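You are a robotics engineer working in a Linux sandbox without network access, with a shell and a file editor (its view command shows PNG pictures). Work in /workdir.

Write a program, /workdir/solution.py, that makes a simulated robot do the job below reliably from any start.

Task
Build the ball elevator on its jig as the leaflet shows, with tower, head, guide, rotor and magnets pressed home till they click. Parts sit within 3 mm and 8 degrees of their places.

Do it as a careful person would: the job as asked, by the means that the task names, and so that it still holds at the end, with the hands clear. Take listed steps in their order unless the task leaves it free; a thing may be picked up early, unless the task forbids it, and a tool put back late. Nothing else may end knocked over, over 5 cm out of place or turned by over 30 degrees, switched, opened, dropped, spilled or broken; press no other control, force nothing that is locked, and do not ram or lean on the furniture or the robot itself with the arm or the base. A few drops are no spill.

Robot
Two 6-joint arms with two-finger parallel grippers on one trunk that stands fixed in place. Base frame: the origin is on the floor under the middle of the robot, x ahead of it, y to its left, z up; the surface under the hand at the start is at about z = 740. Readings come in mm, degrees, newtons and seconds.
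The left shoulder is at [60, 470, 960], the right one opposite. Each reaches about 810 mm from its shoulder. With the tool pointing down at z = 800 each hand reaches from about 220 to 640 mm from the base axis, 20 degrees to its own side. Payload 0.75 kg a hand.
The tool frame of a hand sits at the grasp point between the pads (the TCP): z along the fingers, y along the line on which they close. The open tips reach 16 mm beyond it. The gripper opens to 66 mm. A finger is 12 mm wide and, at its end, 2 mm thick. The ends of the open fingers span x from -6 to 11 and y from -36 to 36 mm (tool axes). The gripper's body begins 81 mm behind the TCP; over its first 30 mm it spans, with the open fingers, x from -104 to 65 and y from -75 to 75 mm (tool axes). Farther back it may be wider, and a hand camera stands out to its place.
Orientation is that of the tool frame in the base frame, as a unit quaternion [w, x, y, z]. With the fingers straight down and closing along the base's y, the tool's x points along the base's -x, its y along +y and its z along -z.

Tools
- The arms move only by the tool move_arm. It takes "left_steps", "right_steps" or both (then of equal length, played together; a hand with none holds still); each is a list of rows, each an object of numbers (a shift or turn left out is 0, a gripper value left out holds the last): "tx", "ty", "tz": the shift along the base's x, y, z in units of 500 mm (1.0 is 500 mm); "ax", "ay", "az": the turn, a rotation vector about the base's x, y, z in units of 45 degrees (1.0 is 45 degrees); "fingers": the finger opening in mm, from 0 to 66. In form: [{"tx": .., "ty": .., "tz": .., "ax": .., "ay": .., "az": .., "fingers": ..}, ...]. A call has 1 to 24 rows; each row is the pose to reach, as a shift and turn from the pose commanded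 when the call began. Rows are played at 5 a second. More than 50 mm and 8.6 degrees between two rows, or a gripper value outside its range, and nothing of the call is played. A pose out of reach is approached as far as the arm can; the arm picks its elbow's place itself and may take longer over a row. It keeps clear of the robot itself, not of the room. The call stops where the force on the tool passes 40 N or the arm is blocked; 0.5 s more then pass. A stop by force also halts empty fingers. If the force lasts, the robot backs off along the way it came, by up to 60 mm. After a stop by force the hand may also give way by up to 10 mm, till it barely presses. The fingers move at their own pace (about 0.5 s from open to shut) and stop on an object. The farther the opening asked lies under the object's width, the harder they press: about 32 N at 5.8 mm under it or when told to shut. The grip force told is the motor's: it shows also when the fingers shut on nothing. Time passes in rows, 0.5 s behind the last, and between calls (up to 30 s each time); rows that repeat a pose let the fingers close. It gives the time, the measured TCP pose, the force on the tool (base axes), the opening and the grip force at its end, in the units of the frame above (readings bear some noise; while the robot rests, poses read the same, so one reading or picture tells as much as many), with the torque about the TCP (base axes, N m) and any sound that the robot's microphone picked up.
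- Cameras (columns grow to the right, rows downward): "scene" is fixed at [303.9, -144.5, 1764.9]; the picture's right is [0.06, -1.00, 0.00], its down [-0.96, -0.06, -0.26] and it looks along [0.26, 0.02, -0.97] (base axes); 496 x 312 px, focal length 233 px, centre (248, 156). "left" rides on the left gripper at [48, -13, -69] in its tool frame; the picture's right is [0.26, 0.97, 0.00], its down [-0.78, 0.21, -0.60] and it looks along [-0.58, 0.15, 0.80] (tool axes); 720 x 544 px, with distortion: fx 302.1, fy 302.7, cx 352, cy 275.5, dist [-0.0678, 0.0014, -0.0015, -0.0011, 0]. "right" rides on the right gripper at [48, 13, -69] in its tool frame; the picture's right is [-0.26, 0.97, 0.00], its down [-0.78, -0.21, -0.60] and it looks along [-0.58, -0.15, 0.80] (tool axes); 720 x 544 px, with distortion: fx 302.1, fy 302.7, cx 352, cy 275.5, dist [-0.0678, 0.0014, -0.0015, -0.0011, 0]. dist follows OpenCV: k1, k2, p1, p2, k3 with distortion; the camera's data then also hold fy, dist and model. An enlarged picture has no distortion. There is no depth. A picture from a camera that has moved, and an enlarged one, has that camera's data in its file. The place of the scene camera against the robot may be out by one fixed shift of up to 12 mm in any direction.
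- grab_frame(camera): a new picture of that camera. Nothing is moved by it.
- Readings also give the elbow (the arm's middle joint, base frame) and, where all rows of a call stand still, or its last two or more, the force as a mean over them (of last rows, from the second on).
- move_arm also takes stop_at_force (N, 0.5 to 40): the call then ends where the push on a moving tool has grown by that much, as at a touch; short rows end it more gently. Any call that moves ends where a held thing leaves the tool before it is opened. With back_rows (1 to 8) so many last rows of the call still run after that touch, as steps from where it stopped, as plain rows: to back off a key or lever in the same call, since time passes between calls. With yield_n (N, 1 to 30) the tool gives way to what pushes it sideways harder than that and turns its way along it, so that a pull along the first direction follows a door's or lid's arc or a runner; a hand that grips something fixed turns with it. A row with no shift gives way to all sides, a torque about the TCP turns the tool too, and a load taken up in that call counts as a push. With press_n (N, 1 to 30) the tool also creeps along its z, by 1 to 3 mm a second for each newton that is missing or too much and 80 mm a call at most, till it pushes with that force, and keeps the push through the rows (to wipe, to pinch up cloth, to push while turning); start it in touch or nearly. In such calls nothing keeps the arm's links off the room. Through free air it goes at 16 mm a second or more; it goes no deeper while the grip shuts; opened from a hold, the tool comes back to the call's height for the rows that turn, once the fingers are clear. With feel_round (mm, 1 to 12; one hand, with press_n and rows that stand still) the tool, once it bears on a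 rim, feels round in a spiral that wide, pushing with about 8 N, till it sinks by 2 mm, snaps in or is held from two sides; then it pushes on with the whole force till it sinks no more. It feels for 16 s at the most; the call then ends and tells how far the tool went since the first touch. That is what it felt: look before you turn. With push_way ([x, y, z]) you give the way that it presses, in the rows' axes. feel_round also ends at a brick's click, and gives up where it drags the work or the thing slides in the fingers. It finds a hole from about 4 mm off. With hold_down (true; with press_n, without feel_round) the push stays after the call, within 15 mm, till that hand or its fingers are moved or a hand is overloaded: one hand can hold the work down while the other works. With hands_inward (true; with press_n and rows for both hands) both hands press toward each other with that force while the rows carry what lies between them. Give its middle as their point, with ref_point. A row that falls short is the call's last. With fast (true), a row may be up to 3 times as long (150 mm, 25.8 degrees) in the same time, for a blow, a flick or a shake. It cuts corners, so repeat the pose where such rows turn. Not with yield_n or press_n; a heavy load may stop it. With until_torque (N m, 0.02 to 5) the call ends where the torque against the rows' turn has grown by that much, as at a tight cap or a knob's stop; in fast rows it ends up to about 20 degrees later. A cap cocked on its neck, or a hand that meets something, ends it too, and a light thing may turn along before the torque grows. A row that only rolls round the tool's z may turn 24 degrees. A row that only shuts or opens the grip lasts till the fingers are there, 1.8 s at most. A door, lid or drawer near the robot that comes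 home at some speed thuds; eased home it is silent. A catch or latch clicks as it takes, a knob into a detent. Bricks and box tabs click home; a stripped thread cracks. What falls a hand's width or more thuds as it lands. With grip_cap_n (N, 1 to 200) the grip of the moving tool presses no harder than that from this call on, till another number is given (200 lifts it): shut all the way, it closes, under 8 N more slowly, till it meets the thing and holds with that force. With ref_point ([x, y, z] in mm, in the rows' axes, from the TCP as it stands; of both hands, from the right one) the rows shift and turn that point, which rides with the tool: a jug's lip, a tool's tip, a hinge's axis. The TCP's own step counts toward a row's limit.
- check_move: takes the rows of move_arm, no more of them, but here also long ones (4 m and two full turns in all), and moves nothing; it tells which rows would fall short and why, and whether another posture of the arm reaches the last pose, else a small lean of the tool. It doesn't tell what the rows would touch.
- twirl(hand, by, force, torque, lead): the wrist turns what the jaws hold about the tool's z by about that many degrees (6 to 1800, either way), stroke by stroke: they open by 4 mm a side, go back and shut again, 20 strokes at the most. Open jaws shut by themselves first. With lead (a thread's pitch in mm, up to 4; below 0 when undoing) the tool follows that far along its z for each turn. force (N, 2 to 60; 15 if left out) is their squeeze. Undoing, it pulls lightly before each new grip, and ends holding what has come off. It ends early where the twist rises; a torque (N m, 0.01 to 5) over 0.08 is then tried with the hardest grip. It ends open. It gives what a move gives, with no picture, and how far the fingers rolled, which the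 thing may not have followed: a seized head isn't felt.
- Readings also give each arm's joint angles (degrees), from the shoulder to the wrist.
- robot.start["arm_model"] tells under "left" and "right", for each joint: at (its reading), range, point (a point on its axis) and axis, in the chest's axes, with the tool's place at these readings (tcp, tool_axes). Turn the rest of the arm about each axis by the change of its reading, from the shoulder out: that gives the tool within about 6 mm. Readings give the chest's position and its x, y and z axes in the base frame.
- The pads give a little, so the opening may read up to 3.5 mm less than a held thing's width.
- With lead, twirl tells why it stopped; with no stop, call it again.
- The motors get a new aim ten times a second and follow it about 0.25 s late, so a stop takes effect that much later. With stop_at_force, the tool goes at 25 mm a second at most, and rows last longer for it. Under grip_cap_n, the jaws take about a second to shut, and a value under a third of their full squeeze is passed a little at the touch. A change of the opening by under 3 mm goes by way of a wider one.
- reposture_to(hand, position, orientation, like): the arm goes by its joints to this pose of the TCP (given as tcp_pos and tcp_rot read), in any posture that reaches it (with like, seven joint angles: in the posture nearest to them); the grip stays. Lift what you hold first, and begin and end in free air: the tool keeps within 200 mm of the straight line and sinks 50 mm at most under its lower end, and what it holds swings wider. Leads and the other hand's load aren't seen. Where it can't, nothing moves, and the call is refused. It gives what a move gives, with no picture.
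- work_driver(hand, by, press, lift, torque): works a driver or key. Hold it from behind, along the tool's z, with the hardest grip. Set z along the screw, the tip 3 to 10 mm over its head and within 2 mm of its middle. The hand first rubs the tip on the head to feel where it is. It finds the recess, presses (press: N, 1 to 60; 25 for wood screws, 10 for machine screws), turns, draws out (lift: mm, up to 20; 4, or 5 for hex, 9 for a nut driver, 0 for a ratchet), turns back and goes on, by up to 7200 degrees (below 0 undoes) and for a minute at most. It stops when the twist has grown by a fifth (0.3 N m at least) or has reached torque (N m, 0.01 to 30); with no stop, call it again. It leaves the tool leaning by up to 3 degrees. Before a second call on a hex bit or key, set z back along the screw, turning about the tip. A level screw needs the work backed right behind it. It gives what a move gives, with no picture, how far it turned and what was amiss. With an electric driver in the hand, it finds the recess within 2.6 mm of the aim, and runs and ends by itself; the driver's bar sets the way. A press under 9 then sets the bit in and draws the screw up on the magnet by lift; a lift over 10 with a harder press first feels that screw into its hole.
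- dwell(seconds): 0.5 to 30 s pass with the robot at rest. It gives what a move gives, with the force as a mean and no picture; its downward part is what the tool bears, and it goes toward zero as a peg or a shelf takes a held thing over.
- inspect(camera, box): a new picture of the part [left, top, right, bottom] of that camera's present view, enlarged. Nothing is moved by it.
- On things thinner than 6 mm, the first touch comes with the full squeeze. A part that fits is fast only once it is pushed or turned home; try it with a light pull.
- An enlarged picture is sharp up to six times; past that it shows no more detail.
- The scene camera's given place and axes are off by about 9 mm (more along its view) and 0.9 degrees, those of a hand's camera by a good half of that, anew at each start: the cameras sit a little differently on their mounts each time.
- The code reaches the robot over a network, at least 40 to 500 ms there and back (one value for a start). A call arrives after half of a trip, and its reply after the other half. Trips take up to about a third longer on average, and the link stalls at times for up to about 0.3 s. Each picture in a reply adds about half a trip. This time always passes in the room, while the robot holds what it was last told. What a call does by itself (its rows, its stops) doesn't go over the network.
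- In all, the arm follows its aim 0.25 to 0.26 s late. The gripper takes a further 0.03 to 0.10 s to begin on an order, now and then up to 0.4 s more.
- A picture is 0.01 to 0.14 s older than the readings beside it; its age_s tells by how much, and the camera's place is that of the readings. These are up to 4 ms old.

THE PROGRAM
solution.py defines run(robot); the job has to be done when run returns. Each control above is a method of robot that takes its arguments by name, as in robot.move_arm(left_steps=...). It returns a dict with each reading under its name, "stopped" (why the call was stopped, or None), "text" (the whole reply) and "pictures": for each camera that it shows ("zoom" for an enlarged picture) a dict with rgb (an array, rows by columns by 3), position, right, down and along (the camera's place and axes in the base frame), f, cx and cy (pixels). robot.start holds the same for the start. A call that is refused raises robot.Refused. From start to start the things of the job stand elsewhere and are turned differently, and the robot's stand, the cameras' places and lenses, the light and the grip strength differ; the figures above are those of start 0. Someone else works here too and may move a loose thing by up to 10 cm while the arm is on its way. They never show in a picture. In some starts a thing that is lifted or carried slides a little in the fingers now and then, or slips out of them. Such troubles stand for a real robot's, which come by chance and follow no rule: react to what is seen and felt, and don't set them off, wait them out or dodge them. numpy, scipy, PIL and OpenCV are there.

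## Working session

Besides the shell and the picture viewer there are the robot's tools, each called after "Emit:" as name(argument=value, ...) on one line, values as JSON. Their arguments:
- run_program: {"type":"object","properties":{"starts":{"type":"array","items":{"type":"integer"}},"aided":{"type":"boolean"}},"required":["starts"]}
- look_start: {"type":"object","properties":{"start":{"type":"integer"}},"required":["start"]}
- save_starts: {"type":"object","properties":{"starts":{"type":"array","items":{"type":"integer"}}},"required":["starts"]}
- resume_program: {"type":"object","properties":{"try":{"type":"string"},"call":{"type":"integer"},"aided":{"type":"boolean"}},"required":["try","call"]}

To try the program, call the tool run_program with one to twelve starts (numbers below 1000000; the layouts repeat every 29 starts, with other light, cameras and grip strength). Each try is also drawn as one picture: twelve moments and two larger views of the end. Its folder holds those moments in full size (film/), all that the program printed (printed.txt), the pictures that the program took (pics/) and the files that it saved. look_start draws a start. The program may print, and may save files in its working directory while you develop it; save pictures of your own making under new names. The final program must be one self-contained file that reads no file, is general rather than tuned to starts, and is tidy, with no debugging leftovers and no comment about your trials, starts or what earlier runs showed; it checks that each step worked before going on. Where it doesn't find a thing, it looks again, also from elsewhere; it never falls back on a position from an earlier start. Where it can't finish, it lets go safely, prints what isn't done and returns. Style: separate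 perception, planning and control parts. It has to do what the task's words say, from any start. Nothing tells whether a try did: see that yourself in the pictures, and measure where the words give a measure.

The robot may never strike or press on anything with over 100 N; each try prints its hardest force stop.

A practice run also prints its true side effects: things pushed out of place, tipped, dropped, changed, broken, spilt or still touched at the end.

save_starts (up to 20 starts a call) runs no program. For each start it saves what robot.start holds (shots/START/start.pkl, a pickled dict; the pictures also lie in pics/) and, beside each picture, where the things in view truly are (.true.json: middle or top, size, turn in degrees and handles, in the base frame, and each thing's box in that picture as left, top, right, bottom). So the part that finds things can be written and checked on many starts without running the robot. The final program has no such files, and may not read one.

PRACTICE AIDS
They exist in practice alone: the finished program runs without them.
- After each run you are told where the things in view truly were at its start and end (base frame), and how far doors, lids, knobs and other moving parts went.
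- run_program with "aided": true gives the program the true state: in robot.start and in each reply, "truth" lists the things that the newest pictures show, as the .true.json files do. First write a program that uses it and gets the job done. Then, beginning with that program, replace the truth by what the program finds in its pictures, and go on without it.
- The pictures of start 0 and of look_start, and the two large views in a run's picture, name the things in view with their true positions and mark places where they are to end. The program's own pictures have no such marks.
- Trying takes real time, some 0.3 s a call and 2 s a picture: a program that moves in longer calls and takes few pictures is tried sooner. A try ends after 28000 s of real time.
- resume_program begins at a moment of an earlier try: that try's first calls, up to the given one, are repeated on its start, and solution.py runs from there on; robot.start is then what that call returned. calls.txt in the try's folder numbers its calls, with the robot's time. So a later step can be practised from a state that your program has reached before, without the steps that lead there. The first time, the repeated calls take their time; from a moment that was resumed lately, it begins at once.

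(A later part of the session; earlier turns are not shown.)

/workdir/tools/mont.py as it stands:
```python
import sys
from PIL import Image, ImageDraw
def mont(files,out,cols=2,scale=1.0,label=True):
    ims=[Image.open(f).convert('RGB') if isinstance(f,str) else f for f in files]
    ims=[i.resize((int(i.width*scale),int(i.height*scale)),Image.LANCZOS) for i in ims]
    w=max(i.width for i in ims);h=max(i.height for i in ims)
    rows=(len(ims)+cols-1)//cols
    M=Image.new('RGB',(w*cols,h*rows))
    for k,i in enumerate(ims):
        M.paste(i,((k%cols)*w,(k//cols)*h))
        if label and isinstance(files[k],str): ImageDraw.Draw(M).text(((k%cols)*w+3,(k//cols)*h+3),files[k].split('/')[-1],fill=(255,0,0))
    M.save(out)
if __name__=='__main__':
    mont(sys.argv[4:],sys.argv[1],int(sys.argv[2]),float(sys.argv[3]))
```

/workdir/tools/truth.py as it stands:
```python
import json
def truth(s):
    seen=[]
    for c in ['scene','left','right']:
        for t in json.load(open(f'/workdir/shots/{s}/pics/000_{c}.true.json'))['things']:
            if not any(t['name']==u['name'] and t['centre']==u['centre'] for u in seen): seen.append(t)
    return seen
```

```bash
cd /workdir && cat src/55_grasps.py src/20_shapes.py
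```

```text
# ======================================================================================================
# Planning: how to hold the parts
# ======================================================================================================

# Where the pads meet a part: the point between them, the line along which they close, the width, and a cost.
PINCHES = {
    "jig": [((0, 42.2 * side, 14), Y, 25.5, 0) for side in (1, -1)] + [((60.3 * side, 0, 14), X, 29.5, 2) for side in (1, -1)],
    "foot": [((5, 0, 10), Y, 58, 0), ((38.4, 0, 10.5), X, 13.2, 2), ((4, 20, 7), Z, 14, 5), ((4, -20, 7), Z, 14, 5)],
    "tower": [((0, 0, 36), Y, 42, 0), ((0, 0, 50), Y, 42, 0.3), ((0, 15, 36), X, 29, 1.5), ((0, -15, 36), X, 29, 1.5)],
    "cover": [((4.7, 0, 28.7), Y, 25.9, 0), ((4.7, 0, 28.7), X, 9.4, 0), ((2, 0, 17), Z, 34, 5)],
    "motor": [((5, 0, 4), Y, 16, 0), ((4, 0, 1), Y, 16, 0.2), ((21, 0, 0), Y, 20, 3), ((19, 0, 0), Z, 16, 3),
              ((11.5, 0, 0), X, 43.6, 6)],
    "head": [((-3, 4, 51.5), Y, 40.15, 0), ((-3.2, 8, 50.5), X, 36.5, 0.8), ((0, 0, 6), Y, 42, 3)],
    "guide": [((-1, -0.8, 7), Y, 13.3, 0), ((-20, -5.5, 6.6), Z, 13.2, 2), ((-24.2, -13.3, 6.6), Z, 13.2, 2.5),
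              ((-24.6, -14.5, 6.6), heading(-24), 8.4, 4), ((-10.6, -10.5, 6.6), heading(38), 52.5, 7)],
    "rotor": [((0, 0, 17), heading(angle), 15.7, 0) for angle in (0, 30)] + [((24, 0, 4.8), Y, 9.7, 4)],
    "magnet": [((0, 0, 12), Y, 10, 0), ((0, 0, 13.2), Y, 10, 0.7), ((0, 0, 7.5), Z, 15, 4)],
}
ONLY_TO_CARRY = 3   # a pinch that costs so much isn't used to put the part in
STAND_OFF = 45.0
Grasps = namedtuple("Grasps", "tools widths costs")   # the tool poses are in the part's frame


@lru_cache(maxsize=None)
def same_ways(kind):
    """The turns of a part that make no difference to the elevator."""
    if kind == "magnet":
        return np.array([twin @ turn(Z * angle) for twin in twins(kind) for angle in range(0, 360, 15)])
    return np.array(twins(kind)[:1 if kind == "motor" else None])


@lru_cache(maxsize=None)
def grasps(kind):
    """The ways to hold a part."""
    found = []
    for point, line, width, cost in PINCHES[kind]:
        balls = hand_balls(None, width + 1.5)
        balls = np.vstack([balls - (0, 0, back, 0) for back in (0, 8, 16, 30)])
        for angle, side in itertools.product(range(0, 360, 10), (1, -1)[:1 if kind == "magnet" else 2]):
            tool = pose(point, axes_from(X if line[2] else -Z, side * line)) @ turn(Y * angle) @ pose(-PAD)
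            if (SHAPES[kind].distance(apply(tool, balls[:, :3])) > balls[:, 3]).all():
                found.append((tool, width, cost))
    return Grasps(*(np.array(column) for column in zip(*found)))


def reach_costs(limb, tools, out):
    """What it costs the joints to come to each tool pose along its z, and to leave it this way; and the postures."""
    stations = np.stack([tools, tools @ shift(z=-12), tools @ shift(z=-STAND_OFF), pose(out * 12) @ tools,
                         pose(out * 35) @ tools], -3)
    postures = limb.posture(stations)
    room = limb.room(postures).min(-1)
    smooth = np.ptp(postures, axis=-2).max(-1) < 40
    return np.where(smooth & (room > 0), 6 / (np.abs(room) + 4), np.inf), postures


def hold_costs(limb, kind, holds, T, out, space=None):
    """For each grasp of a part at pose T its cost, and the turn of the part that suits it best.

    Without a space, only the level on which the part lies is kept clear of.
    """
    tools, widths = T @ same_ways(kind)[:, None] @ holds.tools, holds.widths
    costs = np.full(tools.shape[:2], np.inf)
    for width in np.unique(widths):
        balls = hand_balls(limb, min(width + 6, WIDE_OPEN))
        level = TABLE if space else apply(T, SHAPES[kind].corners)[:, 2].min()
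        height = (tools[..., 2, :3] @ balls[:, :3].T - 1.3 * balls[:, 3]).min(-1) + tools[..., 2, 3] - level
        chosen = (height > 1) & (widths == width)
        reach, postures = reach_costs(limb, tools[chosen], out)
        clearance, good = np.minimum(height[chosen], 8), np.isfinite(reach)
        if space and good.any():
            clearance[good] = space.clearance(limb, postures[good].reshape(-1, 6), balls, 8).reshape(good.sum(), -1).min(1)
        costs[chosen] = reach + np.where(clearance > 0.2, 3 / (np.abs(clearance) + 0.7), np.inf)
    costs += 0.5 * (1 + tools[..., 2, 2]) + 0.5 * (1 + tools[..., :3, 2] @ out)
    return costs.min(0), same_ways(kind)[costs.argmin(0)]


def widest_opening(limb, tool, width, space):
    """The opening with which to come to a grasp, or leave it."""
    postures = limb.posture(np.array([tool @ shift(z=-back) for back in (0, 6, 14, 30)]))
    openings = np.minimum(width + np.array([18, 13, 9, 6]), WIDE_OPEN)
    clearances = np.array([space.clearance(limb, postures, hand_balls(limb, opening), 3).min() for opening in openings])
    return openings[np.argmax(clearances > clearances.max() - 0.3)]


@lru_cache(maxsize=None)
def steady_rests(kind):
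    """The ways of lying in which a part can be set down, each with a cost."""
    if kind == "magnet":
        return list(zip(rests(kind), (0, 5)))
    found = []
    for rest in rests(kind)[:1 if kind == "motor" else None]:
        corners, middle = apply(rest, SHAPES[kind].corners), apply(rest, SHAPES[kind].middle)
        sides = ConvexHull(corners[corners[:, 2] < 0.3, :2]).equations
        tipping = np.arctan2(-(sides[:, :2] @ middle[:2] + sides[:, 2]).max(), middle[2]) / RAD
        if tipping > 7:
            found.append((rest, 20 / tipping))
    return sorted(found, key=lambda item: item[1] - item[0][2, 2])[:6]


def free_spots(things, radius, wishes):
    """For each wished place the nearest one where a part of this size has room on the table or a tray."""
    table = next(thing for thing in things if thing.kind == "table")
    spots = np.array([(x, y, 0.0) for x in range(240, 600, 15) for y in range(-420, 421, 15)])
    spots = spots[apply(inverse(table.T), spots)[:, 0] > radius - 375]
    spots[:, 2] = [level_at(spot, things) for spot in spots]
    room = np.full(len(spots), 60.0)
    for thing in things:
        for T, half in BULK[thing.kind]["tray" in thing.kind:]:
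            room = np.minimum(room, box_distance(spots + 5 * Z, thing.T @ T, half) - radius - 15 * (thing.kind in PINCHES))
    penalty = np.where(room > 4, 1500 / (np.abs(room) + 5), np.inf)
    return np.unique([spots[np.argmin(norm(spots[:, :2] - wish, axis=1) + penalty)] for wish in wishes], axis=0)


class Route:
    """The cheapest way for a part to its seat: in one hold, or set down and taken anew once or twice.

    Without a seat, the part is only put aside.
    """

    DETOUR = 6.0
    WISHES = [(280, 0), (430, 0), (370, 220), (370, -220)]

    def __init__(self, limbs, part, seat, things, fees=(0, 0), reserved=()):
        """The fees are for putting the part in with each limb; it isn't set down where the reserved things are to go."""
        self.limbs, self.kind, self.seat, self.holds = limbs, part.kind, seat, grasps(part.kind)
        others = [thing for thing in things if thing is not part]
        self.space, self.things, self.stops = Space(others), others + list(reserved), None
        self.at_seat, self.seat_fees = np.zeros((2, len(self.holds.costs))), fees
        if seat is not None:
            self.at_seat = np.array([self.seat_costs(limb, self.holds)[0] + fee for limb, fee in zip(limbs, fees)])
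            self.at_seat += np.where(self.holds.costs < ONLY_TO_CARRY, self.holds.costs / 2, np.inf)

    def seat_costs(self, limb, holds):
        return hold_costs(limb, self.kind, holds, self.seat, self.seat[:3, 2], self.space)

    def lying_costs(self, T, space):
        return np.array([hold_costs(limb, self.kind, self.holds, T, Z, space)[0] for limb in self.limbs]) + self.holds.costs / 2

    def lay_out_stops(self):
        shape = SHAPES[self.kind]
        period = {"rotor": 120, "magnet": 180}.get(self.kind, 360)
        self.stops, self.fees = zip(*[(pose(spot) @ turn(Z * yaw) @ rest, self.DETOUR + fee)
                                      for spot in free_spots(self.things, 0.85 * shape.radius, self.WISHES)
                                      for rest, fee in steady_rests(self.kind)
                                      for yaw in range(0, 30 if self.kind == "magnet" and not fee else period, 30)])
        self.at_stops, self.checked = np.array([self.lying_costs(T, None) for T in self.stops]), set()

    def best_stop(self, arrival):
        """The cost and index of the best stop, by a function that gives the cost of getting the part to each."""
        if self.stops is None:
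            self.lay_out_stops()
        while True:
            onward = (self.at_stops + self.at_seat).min((1, 2)) + self.fees
            by_another = (self.at_stops + onward[:, None, None]).min(0)
            totals = arrival() + np.minimum(onward, (self.at_stops + by_another).min((1, 2)) + self.fees)
            best = totals.argmin()
            if best in self.checked:
                return totals[best], best
            self.at_stops[best] = self.lying_costs(self.stops[best], self.space)
            self.checked.add(best)

    def first_hold(self, T, shunned):
        """Which limb takes the part at pose T, by which grasp, and with which turn of the part; or None."""
        taking = self.lying_costs(T, self.space) + shunned
        totals = taking + (np.inf if self.seat is None else self.at_seat)
        if totals.min() > taking.min() + self.at_seat.min() + self.DETOUR + 1:
            cost, stop = self.best_stop(lambda: (self.at_stops + taking).min((1, 2)))
            if cost < totals.min():
                totals = self.at_stops[stop] + taking
        if np.isinf(totals.min()):
            return None
        side, index = np.unravel_index(totals.argmin(), totals.shape)
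        log("   route", self.kind, totals.min(), taking[side, index], self.at_seat[side, index], "best", taking.min(1), self.at_seat.min(1))
        return side, index, hold_costs(self.limbs[side], self.kind, self.holds, T, Z, self.space)[1][index]

    def goal(self, limb, in_hand, width, may_fit):
        """The pose to which to bring the part as it is held, and whether that is its seat."""
        hold = Grasps(inverse(in_hand)[None], np.array([width]), np.zeros(1))
        if may_fit and self.seat is not None:
            (direct,), (twist,) = self.seat_costs(limb, hold)
            if direct + self.seat_fees[self.limbs.index(limb)] < self.at_seat.min() + self.DETOUR + 2:
                return self.seat @ twist, True
        if self.stops is None:
            self.lay_out_stops()
        arrivals = [hold_costs(limb, self.kind, hold, T, Z, self.space) for T in self.stops]
        cost, stop = self.best_stop(lambda: np.concatenate([costs for costs, _ in arrivals]))
        if np.isinf(cost):
            raise Setback("nowhere to take the %s as it is held" % self.kind)
        return self.stops[stop] @ arrivals[stop][1][0], False


def rake_stroke(limbs, part, things, length=55):
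    """A stroke with the fingertips that draws a part to a handier place: the limb, the opening and the tool poses."""
    space, own = Space([thing for thing in things if thing is not part]), Space([part])
    skin, middle = apply(part.T, part.shape.skin), apply(part.T, part.shape.middle)
    options = []
    for side, azimuth, lean, roll in itertools.product((0, 1), range(0, 360, 30), (0, 25, 40, 52), (1, -1)):
        limb, way = limbs[side], heading(azimuth)
        opening = 0.35 * np.ptp(skin @ np.cross(Z, way))
        balls = hand_balls(limb, opening)
        tool = pose(np.r_[middle[:2], skin[:, 2].min() + 4 + lean / 15], axes_from(heading(azimuth + 180, lean - 90), roll * np.cross(Z, way)))
        starts = np.array([pose(-way * back) @ tool @ pose(-PAD) for back in range(110, 0, -3)])
        start = starts[max(0, np.argmax(own.gaps(placed(balls, starts), 2).min(1) < 1) - 3)]
        tools = np.array([pose(way * along + Z * up) @ start for along, up in
                          ((-8, 45), (0, 0), (length / 2, 0), (length + 8, 0), (length - 4, 6), (length - 12, 45))])
        postures = limb.posture(tools)
        if limb.room(postures).min() > 0 and space.clearance(limb, postures, balls, 2).min() > 1:
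            rooms = [space.gaps(np.pad(skin + way * along + Z, ((0, 0), (0, 1))), 25, False).min() for along in range(11, length + 1, 11)]
            reach = min(norm((middle + way * length - each.shoulder)[:2]) for each in limbs)
            options.append((abs(reach - 450) / 25 - rooms[-1] / 10 + 5 * np.sum(np.less(rooms, 0)) + lean / 60, side, opening, tools))
    if not options:
        raise Setback("the %s can't be reached" % part.kind)
    return min(options, key=first)[1:]

# ======================================================================================================
# The kit and the fingers (a part's front is its -x, its top its +z, as it sits in the elevator)
# ======================================================================================================

TABLE = 740.0
MIDDLE = np.array([460, -60, TABLE])
TRAY_FLOOR = 4.0
ROTOR_ARM = 47.2


def tenon(outline, depth, chamfer):
    outline = np.asarray(outline, float)
    return np.vstack([prism(outline, chamfer - depth, 0),
                      prism(outline - chamfer * np.sign(outline - outline.mean(0)), -depth, 0)])


def oblong(x0, x1, y0, y1):
    return list(itertools.product((x0, x1), (y0, y1)))


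def jig_shape():
    pocket = mirrored([(-45.55, 14.2), (-30.25, 29.5), (40.3, 29.5), (45.55, 24.2)])
    return Shape(carved([prism(rounded(-75, 75, -55, 55, 7.5), 2.5, 14)], prism(pocket, 9, 20)), "blue", 2.0)


def foot_shape():
    body = np.vstack([prism(mirrored([(-45, 14), (-30, 29), (40, 29), (45, 24)]), 1.45, 14),
                      prism(mirrored([(-43.5, 13.4), (-29.4, 27.5), (39.4, 27.5), (43.5, 23.4)]), 0, 0)])
    socket = prism(mirrored([(11.3, 14.3), (31.8, 10.2)]), 5.1, 20)
    ramp = prism([(-22.15, 12.5), (8.3, 10.15), (8.3, 20), (-22.15, 20)], -16.25, -1.75, 0)
    groove = np.vstack([prism(circle(8, (0, 19.75)), -45.1, -45.1, 0), prism(circle(8, (0, 18.5)), -16, -16, 0)])
    return Shape(carved([body], socket, ramp, groove), "plain", 1.3)


def tower_shape():
    arch = np.vstack([circle(6.9, (0, 29.35)), [(-6.9, 5.65), (6.9, 5.65)]])
    body = carved([prism(rounded(-14.52, 14.52, -21, 21, 1.4), 0, 62.3)],
                  box(-20, 20, -8.27, 8.27, 54.3, 80), box(-11.87, 20, -10.27, 10.27, 54.3, 80),
                  box(8.97, 12.23, -13.25, 13.25, 42.5, 80), box(8.97, 20, -8, 8, 42.5, 80),
                  box(-11.25, 5.25, 13.1, 18.15, 54.5, 80), box(-8.72, 2.72, -18.15, -13.1, 54.5, 80),
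                  prism(arch, -20, 20, 0))
    return Shape(body + [tenon(mirrored([(-10, 14), (10, 10.05)]), 9.3, 1.15)])


def head_shape():
    waist = box(-11.45, 11.45, -13.15, 13.5, 28.6, 28.6)
    legs = carved([np.vstack([box(-11.45, 11.45, -21, 21, 0, 11.9), waist])], box(-20, 20, -10.5, 10.5, -1, 8.4))
    top = carved([np.vstack([waist, box(-21.45, 15.05, -16.05, 24.1, 47, 56.8)])],
                 prism(mirrored([(-17.28, 4.28), (-0.76, 3.02)]) + (0, 15.6), 48.6, 80),
                 prism(circle(8.23, (0, 62.36)), -40, 40, 0))
    tenons = [tenon(oblong(-8, 8, 13.35, 17.9), 8, 0.95), tenon(oblong(-5.45, 5.45, -17.9, -13.35), 8, 0.95)]
    return Shape(legs + top + tenons)


def cover_shape():
    plate = np.vstack([box(0, 2.65, -12.95, 12.95, 0.9, 34), box(0.9, 1.75, -11.9, 11.9, 0, 0)])
    return Shape([plate, box(0, 9.4, -12.95, 12.95, 23.45, 34)], "green", 0.8)


def guide_shape():
    outer = [(-12.5, 3.93), (-19.95, 0.61), (-25.06, -4.96), (-28.73, -12.54), (-30.79, -20.41), (-31.17, -26.75)]
    inner = [(-12.5, -5.5), (-14.02, -7.97), (-17.07, -9.35), (-19.68, -14.08), (-24.6, -23.57), (-26.24, -28.49)]
    wall = [prism(outer[i:i + 2] + inner[i:i + 2], 0, 13.2) for i in range(5)]
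    peg = tenon(mirrored([(-8.1, 3.97), (8.1, 2.83)]), 8.1, 1.0)
    return Shape(wall + [box(-13.15, 10, -7.45, 5.85, 0, 13.2), peg], "green", 0.8)


def motor_shape():
    can = prism(circle(10.26), 13.77, 30.64, 0)
    can = clipped(clipped(can, np.array([0, 0, 1, -8.08])), np.array([0, 0, -1, -8.08]))
    cap = prism(oblong(-6.35, 6.35, -8.2, 8.2) + oblong(-10.04, 10.04, -3.1, 3.1), 30.64, 34, 0)
    plates = [prism(rounded(-8.2, 8.2, -8.2, 8.2, 0.8), x, x + 1.08, 0) for x in (0, 6.15, 12.69)]
    shaft = np.vstack([prism(circle(2.05), -9.8, 0, 0), prism(circle(1.0), -10.5, 0, 0)])
    pieces = [can, cap, shaft, prism(circle(4.14), -1.02, 0, 0), box(0, 13.77, -7.3, 7.3, -6.4, 6.4)] + plates
    return Shape([0.98 * piece for piece in pieces], "plain", 0.8)


def rotor_shape():
    """The rotor lies on its back, with the knob along +z."""
    ring = carved([prism(circle(7.85, (ROTOR_ARM, 0)), 0, 9.6)], prism(circle(5.1, (ROTOR_ARM, 0)), 2.95, 20))
    arm = ring + [box(0, ROTOR_ARM - 6, -4.83, 4.83, 0, 9.6)]
    arms = [apply(turn(Z * angle), piece) for angle in (0, 120, 240) for piece in arm]
    return Shape(arms + [prism(circle(10.85), 0, 9.6), prism(circle(7.78), 9.6, 22.5)], "green", 1.2)


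def tray_shape(holders):
    rim = carved([prism(rounded(-110, 110, -110, 110, 6), 0, 10)], prism(rounded(-107, 107, -107, 107, 3), 4, 20))
    return Shape(rim + holders, "plain", 3.0)


RINGS = [(-80, 72), (-40, 72), (0, 72)]
SHAPES = {
    "jig": jig_shape(), "foot": foot_shape(), "tower": tower_shape(), "cover": cover_shape(),
    "motor": motor_shape(), "head": head_shape(), "guide": guide_shape(), "rotor": rotor_shape(),
    "magnet": Shape([np.vstack([prism(circle(5), 0.7, 14.3), prism(circle(4.3), 0, 15)])], "plain", 0.8),
    "leaflet": Shape([prism([(-96, 0), (96, 0), (38, 265)], -210, 210, 1)], "plain", 6.0),
    "table": Shape([box(-400, 400, -625, 625, -25, 0)], "plain", 20.0),
    "dark tray": tray_shape([box(64, 77, 35.5, 73, 4, 19)]),
    "white tray": tray_shape([prism(rounded(24, 86, 38, 90, 4), 4, 13)] + [prism(circle(9, c, 12), 4, 9) for c in RINGS]),
}
PARTS = ("foot", "tower", "cover", "motor", "head", "guide", "rotor", "magnet", "magnet", "magnet")
LEVEL = ("rotor", "magnet")   # these go in level, while the other hand steadies the elevator

# How each part joins the elevator: what it goes into and at which pose, how deep it goes along its own -z, the point
# that goes in first and how far aside (x, y) that still finds its hole, the push (N) that it needs at most, whether it
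# clicks, and its play (mm, degrees) once it is in.
Join = namedtuple("Join", "host seat depth nose leeway force clicks play")
JOINS = {
    "foot": Join("jig", shift(z=9), 5, (0, 0, 0), (1.2, 1.2), 4, False, (0.4, 0.4, 0.2, 0.4, 0.3, 0.5)),
    "tower": Join("foot", shift(21.55, 0, 15), 8.3, (0, 0, -9), (1.1, 1.1), 9, True, (0.2, 0.2, 0.3, 0.4, 0.4, 0.6)),
    "cover": Join("tower", shift(9.35, 0, 42.45), 19.8, (1.3, 0, 0), (0.7, 1.1), 4, False, (0.3, 0.3, 0.2, 0.5, 0.8, 0.5)),
    "motor": Join("tower", shift(-23.9, 0, 62.3), 8, (12, 0, -8), (1, 0.45), 4, False, (0.6, 0.3, 0.3, 0.6, 1.5, 0.8)),
    "head": Join("tower", shift(-3, 0, 62.6), 7.7, (0, 0, -8), (0.9, 0.9), 15, True, (0.2, 0.2, 0.4, 0.5, 0.6, 0.5)),
    "guide": Join("head", shift(-8.8, 15.8, 56.8), 8.1, (0, 0, -8.1), (1, 1), 9, True, (0.3, 0.3, 0.3, 1, 1, 1)),
    "rotor": Join("motor", pose((-1.3, 0, 0), axes_from(-X, -Y)), 9, (0, 0, 0), (1, 1), 6, True, (0.2, 0.2, 0.5, 0.5, 0.5, 3)),
    "magnet": Join("rotor", shift(ROTOR_ARM, 0, 2.95), 6.65, (0, 0, 0), (0.8, 0.8), 5, True, (0.2, 0.2, 0.5, 1.5, 1.5, 1)),
}
USUAL_RESTS = {"cover": 5, "guide": 12, "magnet": 2}


def twins(kind):
    """The turns that leave a part as it looks."""
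    if kind == "rotor":
        return [turn(Z * angle) for angle in (0, 120, 240)]
    return [np.eye(4)] + [turn(X * 180)] * (kind == "motor") + [turn_about((0, 0, 7.5), X * 180)] * (kind == "magnet")


FINGER_END = np.vstack([box(-1.23, 8.66, 0, 1.69, 15.26, 15.26), box(-17.58, 17.81, 4.59, 21.62, -30, -30)])
FINGER_BACK = [np.vstack([box(-16, 15.5, 3.2, 17.5, -24, -24), box(-24, 27, 4, 26, -42, -50), box(-21, 20, 5, 26, -58, -58)]),
               box(-21, 19, 0, 24, -81, -56)]
HAND_BODY = Shape([box(-20, 16, -74, 74, -103, -78), box(-28, 26, -28, 28, -230, -100), box(-110, -28, -22, 22, -138, -96),
                   box(16, 70, -26, 26, -100, -68)], "black")
PAD = np.array([3.7, 0, 13.5])
WIDE_OPEN = 66.0


@lru_cache(maxsize=32)
def finger_shape(opening, whole=True):
    """Both fingers in the tool frame; without their back parts, they keep only the edges that are exact."""
    pieces = [FINGER_END] + FINGER_BACK * whole
    shape = Shape([(piece + Y * opening / 2) * (1, side, 1) for piece in pieces for side in (1, -1)], "black", 0.7)
    if not whole:
        shape.edges = tuple(a[shape.edges[0][:, 2] > -18] for a in shape.edges)
    return shape
```

```bash
cd /workdir && cat src/40_finding.py
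```

```text
# ======================================================================================================
# Perception: finding the things in pictures
# ======================================================================================================

SURE = dict.fromkeys(PARTS, 0.6) | {"motor": 0.55, "magnet": 0.62}   # the quality from which a sighting is believed


def fit_mount(limb, shots):
    """The camera's pose in the tool frame and its covariance, from views of the fingers at known openings."""
    camera = Body(limb.told_mount)
    ties = [Tie(camera, Limb.SPREAD[Limb.MOUNT])]
    pairs = [(view.through(camera), Body(np.eye(4), finger_shape(round(opening, 1), False))) for view, opening in shots]
    trials = []
    for step in itertools.product((-3, 3), (-3, 3), (-9, 0, 9)):
        camera.local = limb.told_mount @ pose(step)
        traces, _ = fit(pairs, [camera], ties, (6, 4, 2.5, 1.2), most=60)
        trials.append((sum(trace.support(True) for trace in traces), camera.local))
    camera.local = max(trials, key=first)[1]
    traces, covariance = fit(pairs, [camera], ties, (1.2, 0.8, 0.6))
    return camera.local, covariance, np.mean([trace.support(True) for trace in traces])


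@lru_cache(maxsize=None)
def rests(kind):
    """The poses in which a part can lie on a level surface, with its centre over the origin."""
    shape = SHAPES[kind]
    hull, found = ConvexHull(shape.corners), []
    for corners, plane in sorted(zip(shape.corners[hull.simplices], hull.equations), key=lambda face: face[1][2]):
        shares = np.linalg.solve((corners - shape.middle).T, plane[:3])
        if shares.min() > -0.03 * shares.sum() and all(angle_between(twin[:3, :3] @ plane[:3], down) > 9
                                                       for down in found for twin in twins(kind)):
            found.append(plane[:3])
    if kind == "magnet":
        found = [-Z, X]
    turned = [turn(turn_between(down + 1e-9 * X, -Z)) @ pose(-shape.centre) for down in found]
    return [shift(z=-apply(T, shape.corners)[:, 2].min()) @ T for T in turned]


def blobs(mask, least):
    """The pixels of each connected patch of at least so many pixels, the largest first."""
    count, labels, stats, _ = cv2.connectedComponentsWithStats(np.uint8(mask))
    order = sorted(range(1, count), key=lambda k: -stats[k, 4])
    return [np.argwhere(labels == k)[:, ::-1] for k in order if stats[k, 4] >= least]


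def find_jig(view, load):
    """The jig's pose and traces in a view whose own pose may be well off, or None. It bears this load of kinds and poses."""
    for pixels in blobs(cv2.morphologyEx(np.uint8(view.tint("blue") > 0.4), cv2.MORPH_CLOSE, np.ones((5, 5))), 1500)[:3]:
        rim = cv2.convexHull(np.int32(pixels))[:, 0]
        centre, sides, angle = cv2.minAreaRect(np.float32(view.on_level(rim, TABLE + 12)[:, :2]))
        size = np.sqrt(sides[0] * sides[1] / (153 * 113))
        if not 0.8 < size < 1.25:
            continue
        centre = view.eye + (np.r_[centre, TABLE + 12] - view.eye) / size
        trials = []
        for half_turn in (0, 180):
            jig = Thing("jig", pose(centre - 12 * Z) @ turn(Z * (angle + 90 * (sides[0] < sides[1]) + half_turn)))
            riders = [Thing(kind, T, jig) for kind, T in load]
            traces, _ = fit([(view, jig)], [jig], [Tie(jig, (30, 8))], (14, 10, 6, 4, 2.5, 1.5, 1), riders, 150)
            trials.append((traces[0].support() + sum(quality(view, rider, riders) for rider in riders), jig.T, traces))
        _, T, traces = max(trials, key=first)
        whole_enough = len(traces[0]) > (0.25 if load else 0.6) * traces[0].whole
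        log("   try jig", "%.2f/%.2f" % (traces[0].support(), len(traces[0]) / traces[0].whole))
        if traces[0].support() > 0.7 and whole_enough and angle_between(T[:3, 2], Z) < 10:
            return T, traces
    return None


def oblong_edges(half_x, half_y, count):
    """Points along the sides of a level oblong, and the sides' directions."""
    corners = np.array([(-1, -1, 0), (1, -1, 0), (1, 1, 0), (-1, 1, 0)]) * (half_x, half_y, 0)
    ways = np.repeat(np.roll(corners, -1, 0) - corners, count, 0)
    return np.repeat(corners, count, 0) + ways * np.tile((np.arange(count) + 0.5) / count, 4)[:, None], unit(ways)


def find_leaflet(views):
    """The leaflet's stand, which faces the robot from behind the kit."""
    points, ways = oblong_edges(148.5, 210, 12)
    face = shift(-29, 0, 132.5) @ turn(Y * -63.2)
    weights = np.exp(-apply(face, points)[:, 2] / 150)
    places = np.float32(list(itertools.product(range(620, 980, 8), range(-400, 400, 8), [TABLE])))
    matchers, trials = [Matcher(view, "plain", view.f / 75) for view in views], []
    for yaw in range(-42, 43, 3):
        T = turn(Z * yaw) @ face
        scores = sum(matcher.scores(places[:, None] + apply(T, points), ways @ T[:3, :3].T) for matcher in matchers) @ weights
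        trials.append((scores.max(), pose(places[scores.argmax()]) @ turn(Z * yaw)))
    leaflet = Thing("leaflet", max(trials, key=first)[1])
    fit([(view, leaflet) for view in views], [leaflet], [level_tie(leaflet, 10, 0.01, 0.01, 3)], (12, 8, 5), most=100)
    return leaflet


class Plan:
    """The edges that many views agree on at one level, as seen from above."""

    CELL, BINS, LOW, SIZE = 5.0, 16, np.array([-100.0, -900.0]), (280, 360)

    def __init__(self, views, z):
        cells = np.insert(np.moveaxis(np.indices(self.SIZE), 0, -1) * self.CELL + self.LOW, 2, z, axis=-1)
        self.maps, count = np.zeros((self.BINS,) + self.SIZE, np.float32), np.full(self.SIZE, 0.5, np.float32)
        for view in views:
            matcher, pixels = Matcher(view, "plain", view.f / 90), view.project(cells)
            seen = view.shows(pixels) & (norm(cells - view.eye, axis=-1) < 700)
            seen[seen] = ~view.cover(view.screens[0].pieces, 10)[tuple(np.int32(pixels[seen]).T[::-1])]
            count += seen
            for k in range(self.BINS):
                self.maps[k][seen] += matcher.scores(cells[seen], heading(180 * k / self.BINS))
        self.maps /= count

    def find(self, half_x, half_y, yaws, taken=()):
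        """The score and the pose on the table of the best oblong of this size, away from those already taken."""
        points, ways = oblong_edges(half_x, half_y, 24)
        centres = np.moveaxis(np.indices(self.SIZE), 0, -1) * self.CELL + self.LOW
        allowed = np.all([norm(centres - T[:2, 3], axis=-1) > 1.9 * half_x for T in taken], 0)
        trials = []
        for yaw in yaws:
            steps = np.rint(apply(turn(Z * yaw), points)[:, :2] / self.CELL).astype(int)
            bins = np.rint((np.arctan2(ways[:, 1], ways[:, 0]) / RAD + yaw) / 180 * self.BINS).astype(int) % self.BINS
            sides = [sum(np.roll(self.maps[k], -step, (0, 1)) for k, step in zip(bins[i:i + 24], steps[i:i + 24]))
                     for i in range(0, 96, 24)]
            scores = np.sqrt(np.array(sides) / 24).mean(0) ** 2 * allowed
            trials.append((scores.max(), shift(*centres.reshape(-1, 2)[scores.argmax()], TABLE) @ turn(Z * yaw)))
        return max(trials, key=first)


def mean_support(traces):
    traces = [trace for trace in traces if len(trace) >= 8]
    return sum(trace.support() * len(trace) for trace in traces) / max(1, sum(map(len, traces)))


def total_support(views, body):
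    traces = [trace for trace in (Trace(view, body) for view in views) if len(trace) >= 8]
    for trace in traces:
        trace.search(4)
    return mean_support(traces)


def find_furniture(views):
    """The table and the trays."""
    found = [Thing("table", Plan(views, TABLE).find(400, 625, np.arange(-2, 2.1, 0.5))[1])]
    plan, places = Plan(views, TABLE + 8), []
    for _ in range(2):
        score, T = plan.find(109, 109, range(0, 90, 2), places)
        log("tray", score)
        if score > 0.25:
            places.append(T)

    def brightness(T):
        floor = apply(T, oblong_edges(60, 60, 10)[0])
        return np.median(np.concatenate([sample(view.rgb, view.project(floor)[None])[0][view.shows(view.project(floor))]
                                         for view in views]))

    for kind, T in zip(("white tray", "dark tray"), sorted(places, key=brightness, reverse=True)):
        near = sorted(views, key=lambda view: norm(view.on_level(view.size / 2, TABLE) - T[:3, 3]))[:5]
        tray = Thing(kind, T)
        fit([(view, tray) for view in near], [tray], [level_tie(tray, 10, 0.01, 0.01, 3)], (6, 4, 2.5, 1.5), most=150)
        found.append(max((Thing(kind, tray.T @ turn(Z * yaw)) for yaw in range(0, 360, 90)),
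                         key=lambda turned: total_support(near, turned)))
        for view in near:
            view.forget()
    return found


def level_at(point, things):
    """The height of the table or tray under a point."""
    over = [np.abs(apply(inverse(thing.T), point)[:2]).max() < 109 for thing in things if "tray" in thing.kind]
    return TABLE + TRAY_FLOOR * any(over)


class Clues:
    """Where the views show edges of many directions that no known thing accounts for."""

    GRID = np.float32(np.stack(np.meshgrid(range(150, 900, 4), range(-740, 660, 4), TABLE + 12), -1)[:, :, 0])

    def __init__(self, views, things):
        self.views, self.layers, self.open = views, [], np.ones(self.GRID.shape[:2], bool)
        for view in views:
            gx, gy = (np.take_along_axis(g, np.hypot(*view.slopes(0)).argmax(-1)[..., None], -1)[..., 0] for g in view.slopes(0))
            view.forget()
            strength = np.hypot(gx, gy) + 1e-3
            least = 3 * np.median(strength[::4, ::4]) + 0.6 + 0.012 * cv2.blur(view.rgb.mean(-1, dtype=np.float32), (15, 15))
            weight = np.clip(strength / least - 1, 0, 1.5) / strength ** 2
            self.layers.append(self.shrunk(np.dstack([gx * gx * weight, gy * gy * weight, gx * gy * weight, np.ones_like(gx)])))
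            self.hide(view, [piece for screen in view.screens for piece in screen.pieces], 8)
        for thing in things:
            self.explain(thing)

    @staticmethod
    def shrunk(image):
        return cv2.resize(np.float32(image), None, fx=1 / 3, fy=1 / 3, interpolation=cv2.INTER_AREA)

    def hide(self, view, pieces, grow):
        self.layers[self.views.index(view)] *= 1 - self.shrunk(view.cover(pieces, grow * view.f / 300))[..., None]

    def explain(self, thing):
        pieces = thing.pieces
        if thing.kind == "table":
            self.open &= (np.abs(apply(inverse(thing.T), self.GRID)[..., :2]) < (385, 605)).all(-1)
            return
        if "tray" in thing.kind:
            pieces = [piece for piece, own in zip(pieces, thing.shape.pieces) if np.abs(own[:, :2]).max() < 100]
            pieces += [apply(thing.T @ turn(Z * yaw), box(100, 113, 100, 113, 0, 11)) for yaw in range(0, 360, 90)]
        for view in self.views:
            self.hide(view, pieces, 10 if thing.kind == "leaflet" else 2.5)

    def take(self):
        """The most marked place that hasn't been taken yet, and how marked it is."""
        votes, count = np.zeros(self.open.shape), np.full(self.open.shape, 0.4)
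        for view, layer in zip(self.views, self.layers):
            scale = view.f / (view.eye[2] - TABLE)
            pixels = view.project(self.GRID)
            xx, yy, xy, seen = cv2.split(sample(cv2.GaussianBlur(layer, (0, 0), 1.5 * scale), (pixels - 1) / 3))
            weight = view.shows(pixels) * seen * np.minimum(1, 330 / norm(self.GRID - view.eye, axis=-1)) ** 3
            votes += weight * np.sqrt(scale * np.maximum(xx + yy - 1.1 * np.hypot(xx - yy, 2 * xy), 0))
            count += weight
        votes *= self.open / count
        place = self.GRID.reshape(-1, 3)[votes.argmax()].astype(float)
        self.open &= norm(self.GRID - place, axis=-1) > 16
        return place, votes.max()


def quality(view, body, others=()):
    """How well the view bears out that the body is there, from 0 to 1."""
    trace = Trace(view, body, others, 200)
    if len(trace) < max(8, 0.3 * trace.whole):
        return 0.0
    trace.search(4)
    score = (trace.support() + trace.support(True)) / 2
    inside = view.cover(body.pieces)
    green = view.tint("green") > 0.45
    if body.shape.colour == "green":
        near = view.cover(body.pieces, min(12, 3 * trace.scale))
        near &= ~view.cover([piece for other in view.screens + list(others) for piece in other.pieces
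                             if other is not body and other.shape.radius < 70 or other in view.screens])
        return score * ((inside & green & near).sum() / max(1, ((inside | green) & near).sum())) ** 2
    return score * (1 - max(0.0, green[inside].mean() - 0.2))


def looks_like(view, thing):
    """Whether the colours suit a part that isn't green."""
    inside = view.cover(thing.pieces)
    brass, grey = (view.tint("brass")[inside] > 0.3).mean(), view.rgb.mean(-1)
    if thing.kind in ("motor", "magnet"):
        return (brass > 0.03) == (thing.kind == "motor")
    round_it = view.cover(thing.pieces, 14) & ~inside
    return np.percentile(grey[inside], 75) > 1.05 * np.median(grey[round_it])


def green_middle(view, place):
    """The middle of the green patch at this place, or None."""
    for pixels in blobs(view.tint("green") > 0.45, 100):
        ground = view.on_level(pixels[::5], place[2])
        if norm(ground - place, axis=1).min() < 14:
            return ground.mean(0)
    return None


def laid_down(view, thing, things):
    """The pose of the thing after it has slid along the line of sight till it lies on the table or a tray."""
    T = thing.T
    for _ in range(2):
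        centre = apply(T, thing.shape.centre)
        ray = centre - view.eye
        T = pose(ray / ray[2] * (level_at(centre, things) - apply(T, thing.shape.corners)[:, 2].min())) @ T
    return T


def same_pose(kind, A, B, distance, angle):
    centre = pose(SHAPES[kind].centre)
    if kind == "magnet":
        return gap(A @ centre, B @ centre)[0] < distance and abs(A[:3, 2] @ B[:3, 2]) > np.cos(angle * RAD)
    return any(np.less(gap(A @ twin @ centre, B @ centre), (distance, angle)).all() for twin in twins(kind))


def guesses(view, kind, spot, things, reach, unusual=False):
    """The likeliest poses of a part that lies within reach (mm) of the spot, each with its quality, the best first."""
    shape, trials = SHAPES[kind], []
    matcher = Matcher(view, shape.colour, view.f / norm(spot - view.eye) * np.clip(shape.radius / 24, 0.6, 2))
    for rest in rests(kind)[:None if unusual else USUAL_RESTS.get(kind, 1)]:
        upright = abs(rest[2, 2]) > 0.99
        period = {"magnet": 10 if upright else 180, "rotor": 120 if upright else 360}.get(kind, 360)
        for yaw in range(0, period, 12):
            thing = Thing(kind, shift(*spot[:2], level_at(spot, things)) @ turn(Z * yaw) @ rest)
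            score, thing.local = matcher.slide(thing, reach)
            trials.append((score, thing))
    chosen = []
    for _, thing in sorted(trials, key=first, reverse=True)[:40]:
        if len(chosen) < 8 and not any(same_pose(kind, thing.T, other.T, 5, 14) for other in chosen):
            chosen.append(thing)
    near = [thing for thing in things if thing.kind in PARTS and norm(thing.centre - spot) < 150]
    for thing in chosen:
        thing.local = laid_down(view, thing, things)
        tie = level_tie(thing, 6, 1, 6 if shape.colour == "green" else 2, 10)
        fit([(view, thing)], [thing], [tie], np.array([3, 2, 1.3, 0.8]) * min(1, 0.4 + shape.radius / 45), near, 100)
    return sorted(((quality(view, thing, near), thing) for thing in chosen), key=first, reverse=True)


def fit_jointly(views, thing, others, reaches=(2.5, 1.6, 1, 0.7)):
    """Fits one thing to several views, each of which may be a little off; gives the mean quality."""
    cameras = [view.camera for view in views]
    before = [camera.local for camera in cameras]
    ties = [level_tie(thing, 5, 3, 12, 12)] + [Tie(camera, (0.35, 0.06)) for camera in cameras]
    fit([(view, thing) for view in views], [thing] + cameras, ties, reaches, others, 100)
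    score = np.mean([quality(view, thing, others) for view in views])
    for camera, T in zip(cameras, before):
        camera.local = T
    return score


def best_pose(views, thing, things):
    """The pose that suits all these views best, out of the present one and those that each view suggests."""
    others = [other for other in things if other is not thing]
    near = [other for other in others if other.kind in PARTS and norm(other.centre - thing.centre) < 150]
    results, middle = [], thing.shape.centre

    def best():
        return max(results, key=first)

    def attempt(T, reaches=(3.5, 2.5, 1.6, 1, 0.7)):
        if not results or not same_pose(thing.kind, T, best()[1], 2, 7):
            trial = Thing(thing.kind, T)
            results.append((fit_jointly(views, trial, near, reaches), trial.T))

    attempt(thing.T)
    for unusual, view in itertools.product((False, True), views):
        if len(results) > 1 and best()[0] > (0.75 if unusual else 0.88):
            break
        for _, guess in guesses(view, thing.kind, thing.centre, others, 10, unusual)[:3]:
            attempt(guess.T)
        for axis in np.eye(3):
            attempt(best()[1] @ turn_about(middle, axis * 180))
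    if best()[0] < 0.75:
        for angle, azimuth in itertools.product((15, 32), range(0, 360, 60)):
            attempt(turn_about(thing.centre, heading(azimuth) * angle) @ best()[1], (5, 3.5, 2.5, 1.6, 1, 0.7))
    log("   poses", thing.kind, np.array(sorted([r[0] for r in results])[::-1][:5]))
    return best()


def at_rest(kind, T, things):
    """The pose made to lie exactly on the table or tray, if it nearly does, and the spreads of its height and tilt."""
    shape = SHAPES[kind]
    centre = apply(T, shape.centre)
    ups = np.vstack([T[:3, :3].T, -T[:3, :3].T])
    if kind == "magnet":
        ups = np.vstack([ups[[2, 5]], unit(Z - T[:3, 2] * T[2, 2] + 1e-9 * X)])
    up = ups[ups[:, 2].argmax()]
    flat = angle_between(up, Z) < (8 if kind == "magnet" else 2.5) and kind != "guide"
    if flat:
        T = turn_about(centre, turn_between(up, Z)) @ T
    corners = apply(T, shape.corners)
    lowest = corners[corners[:, 2].argmin()]
    rise = level_at(centre if flat else lowest, things) - lowest[2]
    if rise < -6:
        return T, 5.0, 20.0
    return shift(z=rise) @ T, 0.2 if flat else 1.5, 0.15 if flat else 20.0


def seat_ties(parts, slack=1.0):
    return [Tie(part, np.multiply(JOINS[part.kind].play, slack), part.on, part.seat) for part in parts]


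def camera_tie(view, point):
    """What is known of the pose of a camera that looks at this point."""
    return Tie(view.camera, (1.5, 0.3), axes=inverse(view.camera.T) @ pose(point))


def fit_elevator(views, built):
    """Fits the parts on the jig to these views; gives how well each is borne out, for those that can be seen."""
    cameras, pairs = [view.camera for view in views], list(itertools.product(views, built))
    ties = [camera_tie(view, built[0].centre) for view in views]
    fit([(view, built[0]) for view in views] + pairs, cameras, ties, (4, 3, 2), built, 120)
    for _ in range(3):
        before = [part.T for part in built]
        traces, _ = fit(pairs, cameras + built[1:], ties + seat_ties(built[1:], (2, 2, 6, 2, 2, 2)), (3, 2, 1.2, 0.7, 0.5), built, 120)
        if all(gap(T, part.T)[0] < 1.5 for T, part in zip(before, built)):
            break
    plain = sorted((trace for trace in traces if len(trace) > max(8, 0.2 * trace.whole)), key=Trace.support)
    return {trace.body: trace.support() for trace in plain}


def find_in_seat(views, kind, host, seat, built):
    """The part that these views show in a seat, or partly in it; or None."""
    trials = []
    for height in (0, 3, 6):
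        part = Thing(kind, seat @ shift(z=height), host)
        fit([(view, part) for view in views], [part], [Tie(part, (0.4, 0.4, 3, 2, 2, 2))], (2, 1.2, 0.7), built, 120)
        trials.append((np.mean(sorted(quality(view, part, built) for view in views)[-2:]), part))
    score, part = max(trials, key=first)
    log("   in seat?", kind, score)
    part.seat = seat
    return part if score > 0.68 else None


def hold_tie(part, tool, slack=1.0):
    """What the pads allow a held part: to slide between them, and to turn about the line on which they close."""
    twist = 4.0 if part.kind == "rotor" else 0.5 if part.kind == "magnet" else 1.5
    spreads = np.array([2 * slack, 0.3, 2 * slack, twist, 5 * slack, twist])
    return Tie(part, spreads, to=tool, axes=inverse(part.T) @ tool.T @ pose(PAD))


def sight_tie(part, tool, eye):
    """What one camera leaves open of a held part's pose: mostly how far away it is."""
    frame = inverse(part.T) @ pose(part.centre, axes_from(unit(part.centre - eye), tool.T[:3, 1]))
    return Tie(part, (0.2, 0.2, 2.5, 1, 2, 1), to=tool, axes=frame)


def find_in_hand(view, kind, in_hand, others):
    """A held part's pose in the tool frame, from a view by that hand's camera: as it was, unless another is plainly better."""
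    tool = Body(inverse(view.limb.mount), on=view.camera)
    trials = [(max(0.42, quality(view, Thing(kind, in_hand, tool), others) + 0.06), in_hand)]
    for x, z, angle in [(0, 0, 0)] + list(itertools.product((0, -4, 4), (0, 5, -5), (0, -12, 12, -26, 26))):
        part = Thing(kind, shift(x, 0, z) @ turn_about(PAD, Y * angle) @ in_hand, tool)
        fit([(view, part)], [part], [hold_tie(part, tool)], (2.5, 1.6, 1, 0.6)[2 * (len(trials) == 1):], others, 150)
        trials.append((quality(view, part, others) - 0.008 * norm(apply(part.local @ inverse(in_hand), PAD) - PAD), part.local))
        if max(trials, key=first)[0] > {2: 0.88, 3: 0.75, 7: 0.7}.get(len(trials), 1):
            break
    log("   try q", "%d/%d" % (100 * trials[0][0] - 6, 100 * max(trials[1:], key=first)[0]))
    return max(trials, key=first)[1]
```

```bash
cd /workdir && cat tools/dev.py tools/ed.py tools/lg.sh tools/show.py; ls runs | tail -30
```

```text
import sys,glob,pickle,time,os
sys.path.insert(0,'/workdir/tools')
for f in sorted(glob.glob('/workdir/src/*.py')): exec(compile(open(f).read(),f,'exec'))
from mont import mont,Image
from views import load,upright
from truth import truth
np.set_printoptions(precision=2,suppress=True,linewidth=200)
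def campose(c):
    u,_,v=np.linalg.svd(np.stack([c['right'],c['down'],c['along']],1));return pose(c['position'],u@v)
def draw(view,bodies,others=(),zoom=1,crop=True,size=None):
    img=cv2.resize(view.rgb,None,fx=zoom,fy=zoom,interpolation=cv2.INTER_CUBIC);allp=[]
    for b in bodies:
        t=Trace(view,b,others,2000)
        if len(t)<8: continue
        t.search(4);_,bel=t.misses(max(2,.45*t.scale));allp.append(t.pixels)
        for p,w in zip(t.pixels,bel): cv2.circle(img,tuple(np.rint(((p+.5)*zoom-.5)*16).astype(int)),18,(255,0,255) if w>.2 else (255,0,0),-1,cv2.LINE_AA,4)
    if crop and allp:
        p=np.vstack(allp);c=(p.min(0)+p.max(0))/2*zoom;r=((p.max(0)-p.min(0)).max()/2+25)*zoom
        im=Image.fromarray(img).crop((int(c[0]-r),int(c[1]-r),int(c[0]+r),int(c[1]+r)))
        return im.resize((size,size),Image.LANCZOS) if size else im
    im=Image.fromarray(img)
    return im.resize((size,int(size*im.height/im.width)),Image.LANCZOS) if size else im

def toolpose(r,h): q=list(r[h+'_tcp_rot']);return pose(r[h+'_tcp_pos'],Rotation.from_quat(q[1:]+q[:1]).as_matrix())
def undist(c):
    K=np.array([[c['f'],0,c['cx']-.5],[0,c['fy'],c['cy']-.5],[0,0,1]]);K2=K.copy();K2[1,1]=c['f']
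    return {**c,'rgb':cv2.undistort(c['rgb'],K,np.array(c['dist']),None,K2)}
def plot(series,w=800,h=150,lim=None,label=''):
    im=np.full((h,w,3),255,np.uint8);lo,hi=lim or (min(np.min(s) for s in series),max(np.max(s) for s in series))
    for g in np.arange(np.ceil(lo),hi,1): im[int((hi-g)/(hi-lo)*(h-1))]=200 if g else 120
    for s,c in zip(series,[(255,0,0),(0,0,255),(0,150,0),(0,0,0),(200,120,0),(200,0,200)]):
        cv2.polylines(im,[np.int32(np.c_[np.linspace(0,w-1,len(s)),(hi-np.asarray(s))/(hi-lo)*(h-1)])],False,c,1,cv2.LINE_AA)
    cv2.putText(im,label,(3,12),0,.45,(0,0,0));im[-1]=0;im[:,-1]=0;return Image.fromarray(im)
def log(*a): print(*["%.2f"%x if isinstance(x,(float,np.floating)) else x for x in a])
def keep(*a,**k): pass
def kept(run):
    D=pickle.load(open(f'/workdir/runs/{run}/kept.pkl','rb')) if os.path.exists(f'/workdir/runs/{run}/kept.pkl') else {'kept':[]}
    if os.path.exists(f'/workdir/runs/{run}/kept.stream'):
        f=open(f'/workdir/runs/{run}/kept.stream','rb')
        while f.peek(1): D['kept'].append(pickle.load(f))
    return D
def kview(k):
    cam=Body(k['camera']);sc=[Body(T,HAND_BODY if w=='hand' else finger_shape(round(w))) for T,w in k['screens']]
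    v=View(dict(rgb=cv2.imdecode(k['jpg'],1),f=k['f'],cx=k['middle'][0]+.5,cy=k['middle'][1]+.5),cam,None,k['reading'],sc);v.hand=k['hand'];return v
def kbodies(k): return [Thing(n,T) for n,T in k['bodies']]
NAMES={'elevator jig':'jig','elevator foot':'foot','motor cover':'cover','gear motor':'motor','elevator tower':'tower','chute head':'head','curved ball guide':'guide','three-armed rotor':'rotor','rod magnet':'magnet','elevator parts tray':'dark tray','rotor parts tray':'white tray','ball elevator leaflet':'leaflet'}
def mytruth(D):
    tj=[t for t in D['truth'] if 'jig' in t['name']][0];J=D['jig'];W=pose([*J[:2,3],740],axes_from(Z,J[:3,1]))@inverse(pose([*tj['centre'][:2],740])@turn(Z*tj['yaw']))
    return [(NAMES[t['name']],apply(W,t['centre']),t['yaw']+turn_of(W)[2],t['tilt']) for t in D['truth'] if t['name'] in NAMES]
def start_of(s): return pickle.load(open(f'/workdir/shots/{s}/start.pkl','rb'))
def layout(s):
    out=[]
    for t in truth(s):
        k=NAMES.get(t['name'])
        if k in('jig','white tray','dark tray'): out.append(Thing(k,shift(*t['centre'][:2],740)@turn(Z*t['yaw'])))
    return sorted(out,key=lambda t:t.kind!='jig')+[Thing('leaflet',shift(max(754,out[0].T[0,3]+210),-60,740))]
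def state(run,name):
    class U(pickle.Unpickler):
        def persistent_load(self, p): return None if p[0] == 'r' else SHAPES[p[1]] if p[0] == 's' else globals()[p[1]]
    return U(open(glob.glob(f'/workdir/runs/{run}/state_{name}.pkl')[0], 'rb')).load()[0]
def get(b,kind,i=0): return [t for t in b.things if t.kind==kind][i]
import glob
def ed(prefix,*pairs):
    p=glob.glob(f'/workdir/src/{prefix}_*.py')[0] if prefix[0].isdigit() else '/workdir/'+prefix
    s=open(p).read()
    for a,b in zip(pairs[::2],pairs[1::2]):
        if isinstance(a,tuple):
            i=s.index(a[0]);j=s.index(a[1],i+1) if a[1] else len(s);s=s[:i]+b+s[j:]
        else:
            assert s.count(a)==1,(p,s.count(a),a[:80]);s=s.replace(a,b)
    open(p,'w').write(s)
#!/bin/bash
# compact log view: lg.sh RUN [from-call] [to-call]
awk -v a=${2:-0} -v b=${3:-99999} '($1+0>=a && $1+0<=b) || ($1!~/^[0-9]+$/ && b==99999)' /workdir/runs/$1/log.txt | awk '/   try /{printf " %s=%s%s",$5,$6,($7=="True"?"+":"");next}{printf "\n%s",$0}' | tr -s ' ' | cut -c1-${W:-220}; echo
# show.py RUN tags from to [cols] [size] [raw]
import sys
exec(open('/workdir/tools/dev.py').read())
a=sys.argv
D=kept(a[1]);ks=[k for k in D['kept'] if int(a[3])<=k['call']<=int(a[4]) and k['tag'] in a[2].split(',')]
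print([(k['tag'],k['call'],k['hand']) for k in ks])
cols=int(a[5]) if len(a)>5 else 3;size=int(a[6]) if len(a)>6 else 480
if os.path.exists('/workdir/tmp/a.png'): os.remove('/workdir/tmp/a.png')
mont([draw(kview(k),[] if len(a)>7 else kbodies(k),kbodies(k),crop=False,size=size) for k in ks],'/workdir/tmp/a.png',cols)
025_start5
026_start16
026_start2
026_start5
027_start16
028_start16
029_start16
030_start16
031_start16
032_start16
033_start16
034_start16
035_start2
035_start5
036_start5
037_start5
038_start5
039_start5
040_start5
041_start5
042_start0
042_start1
042_start12
042_start16
042_start2
042_start3
042_start5
042_start7
043_start0
044_start16
```

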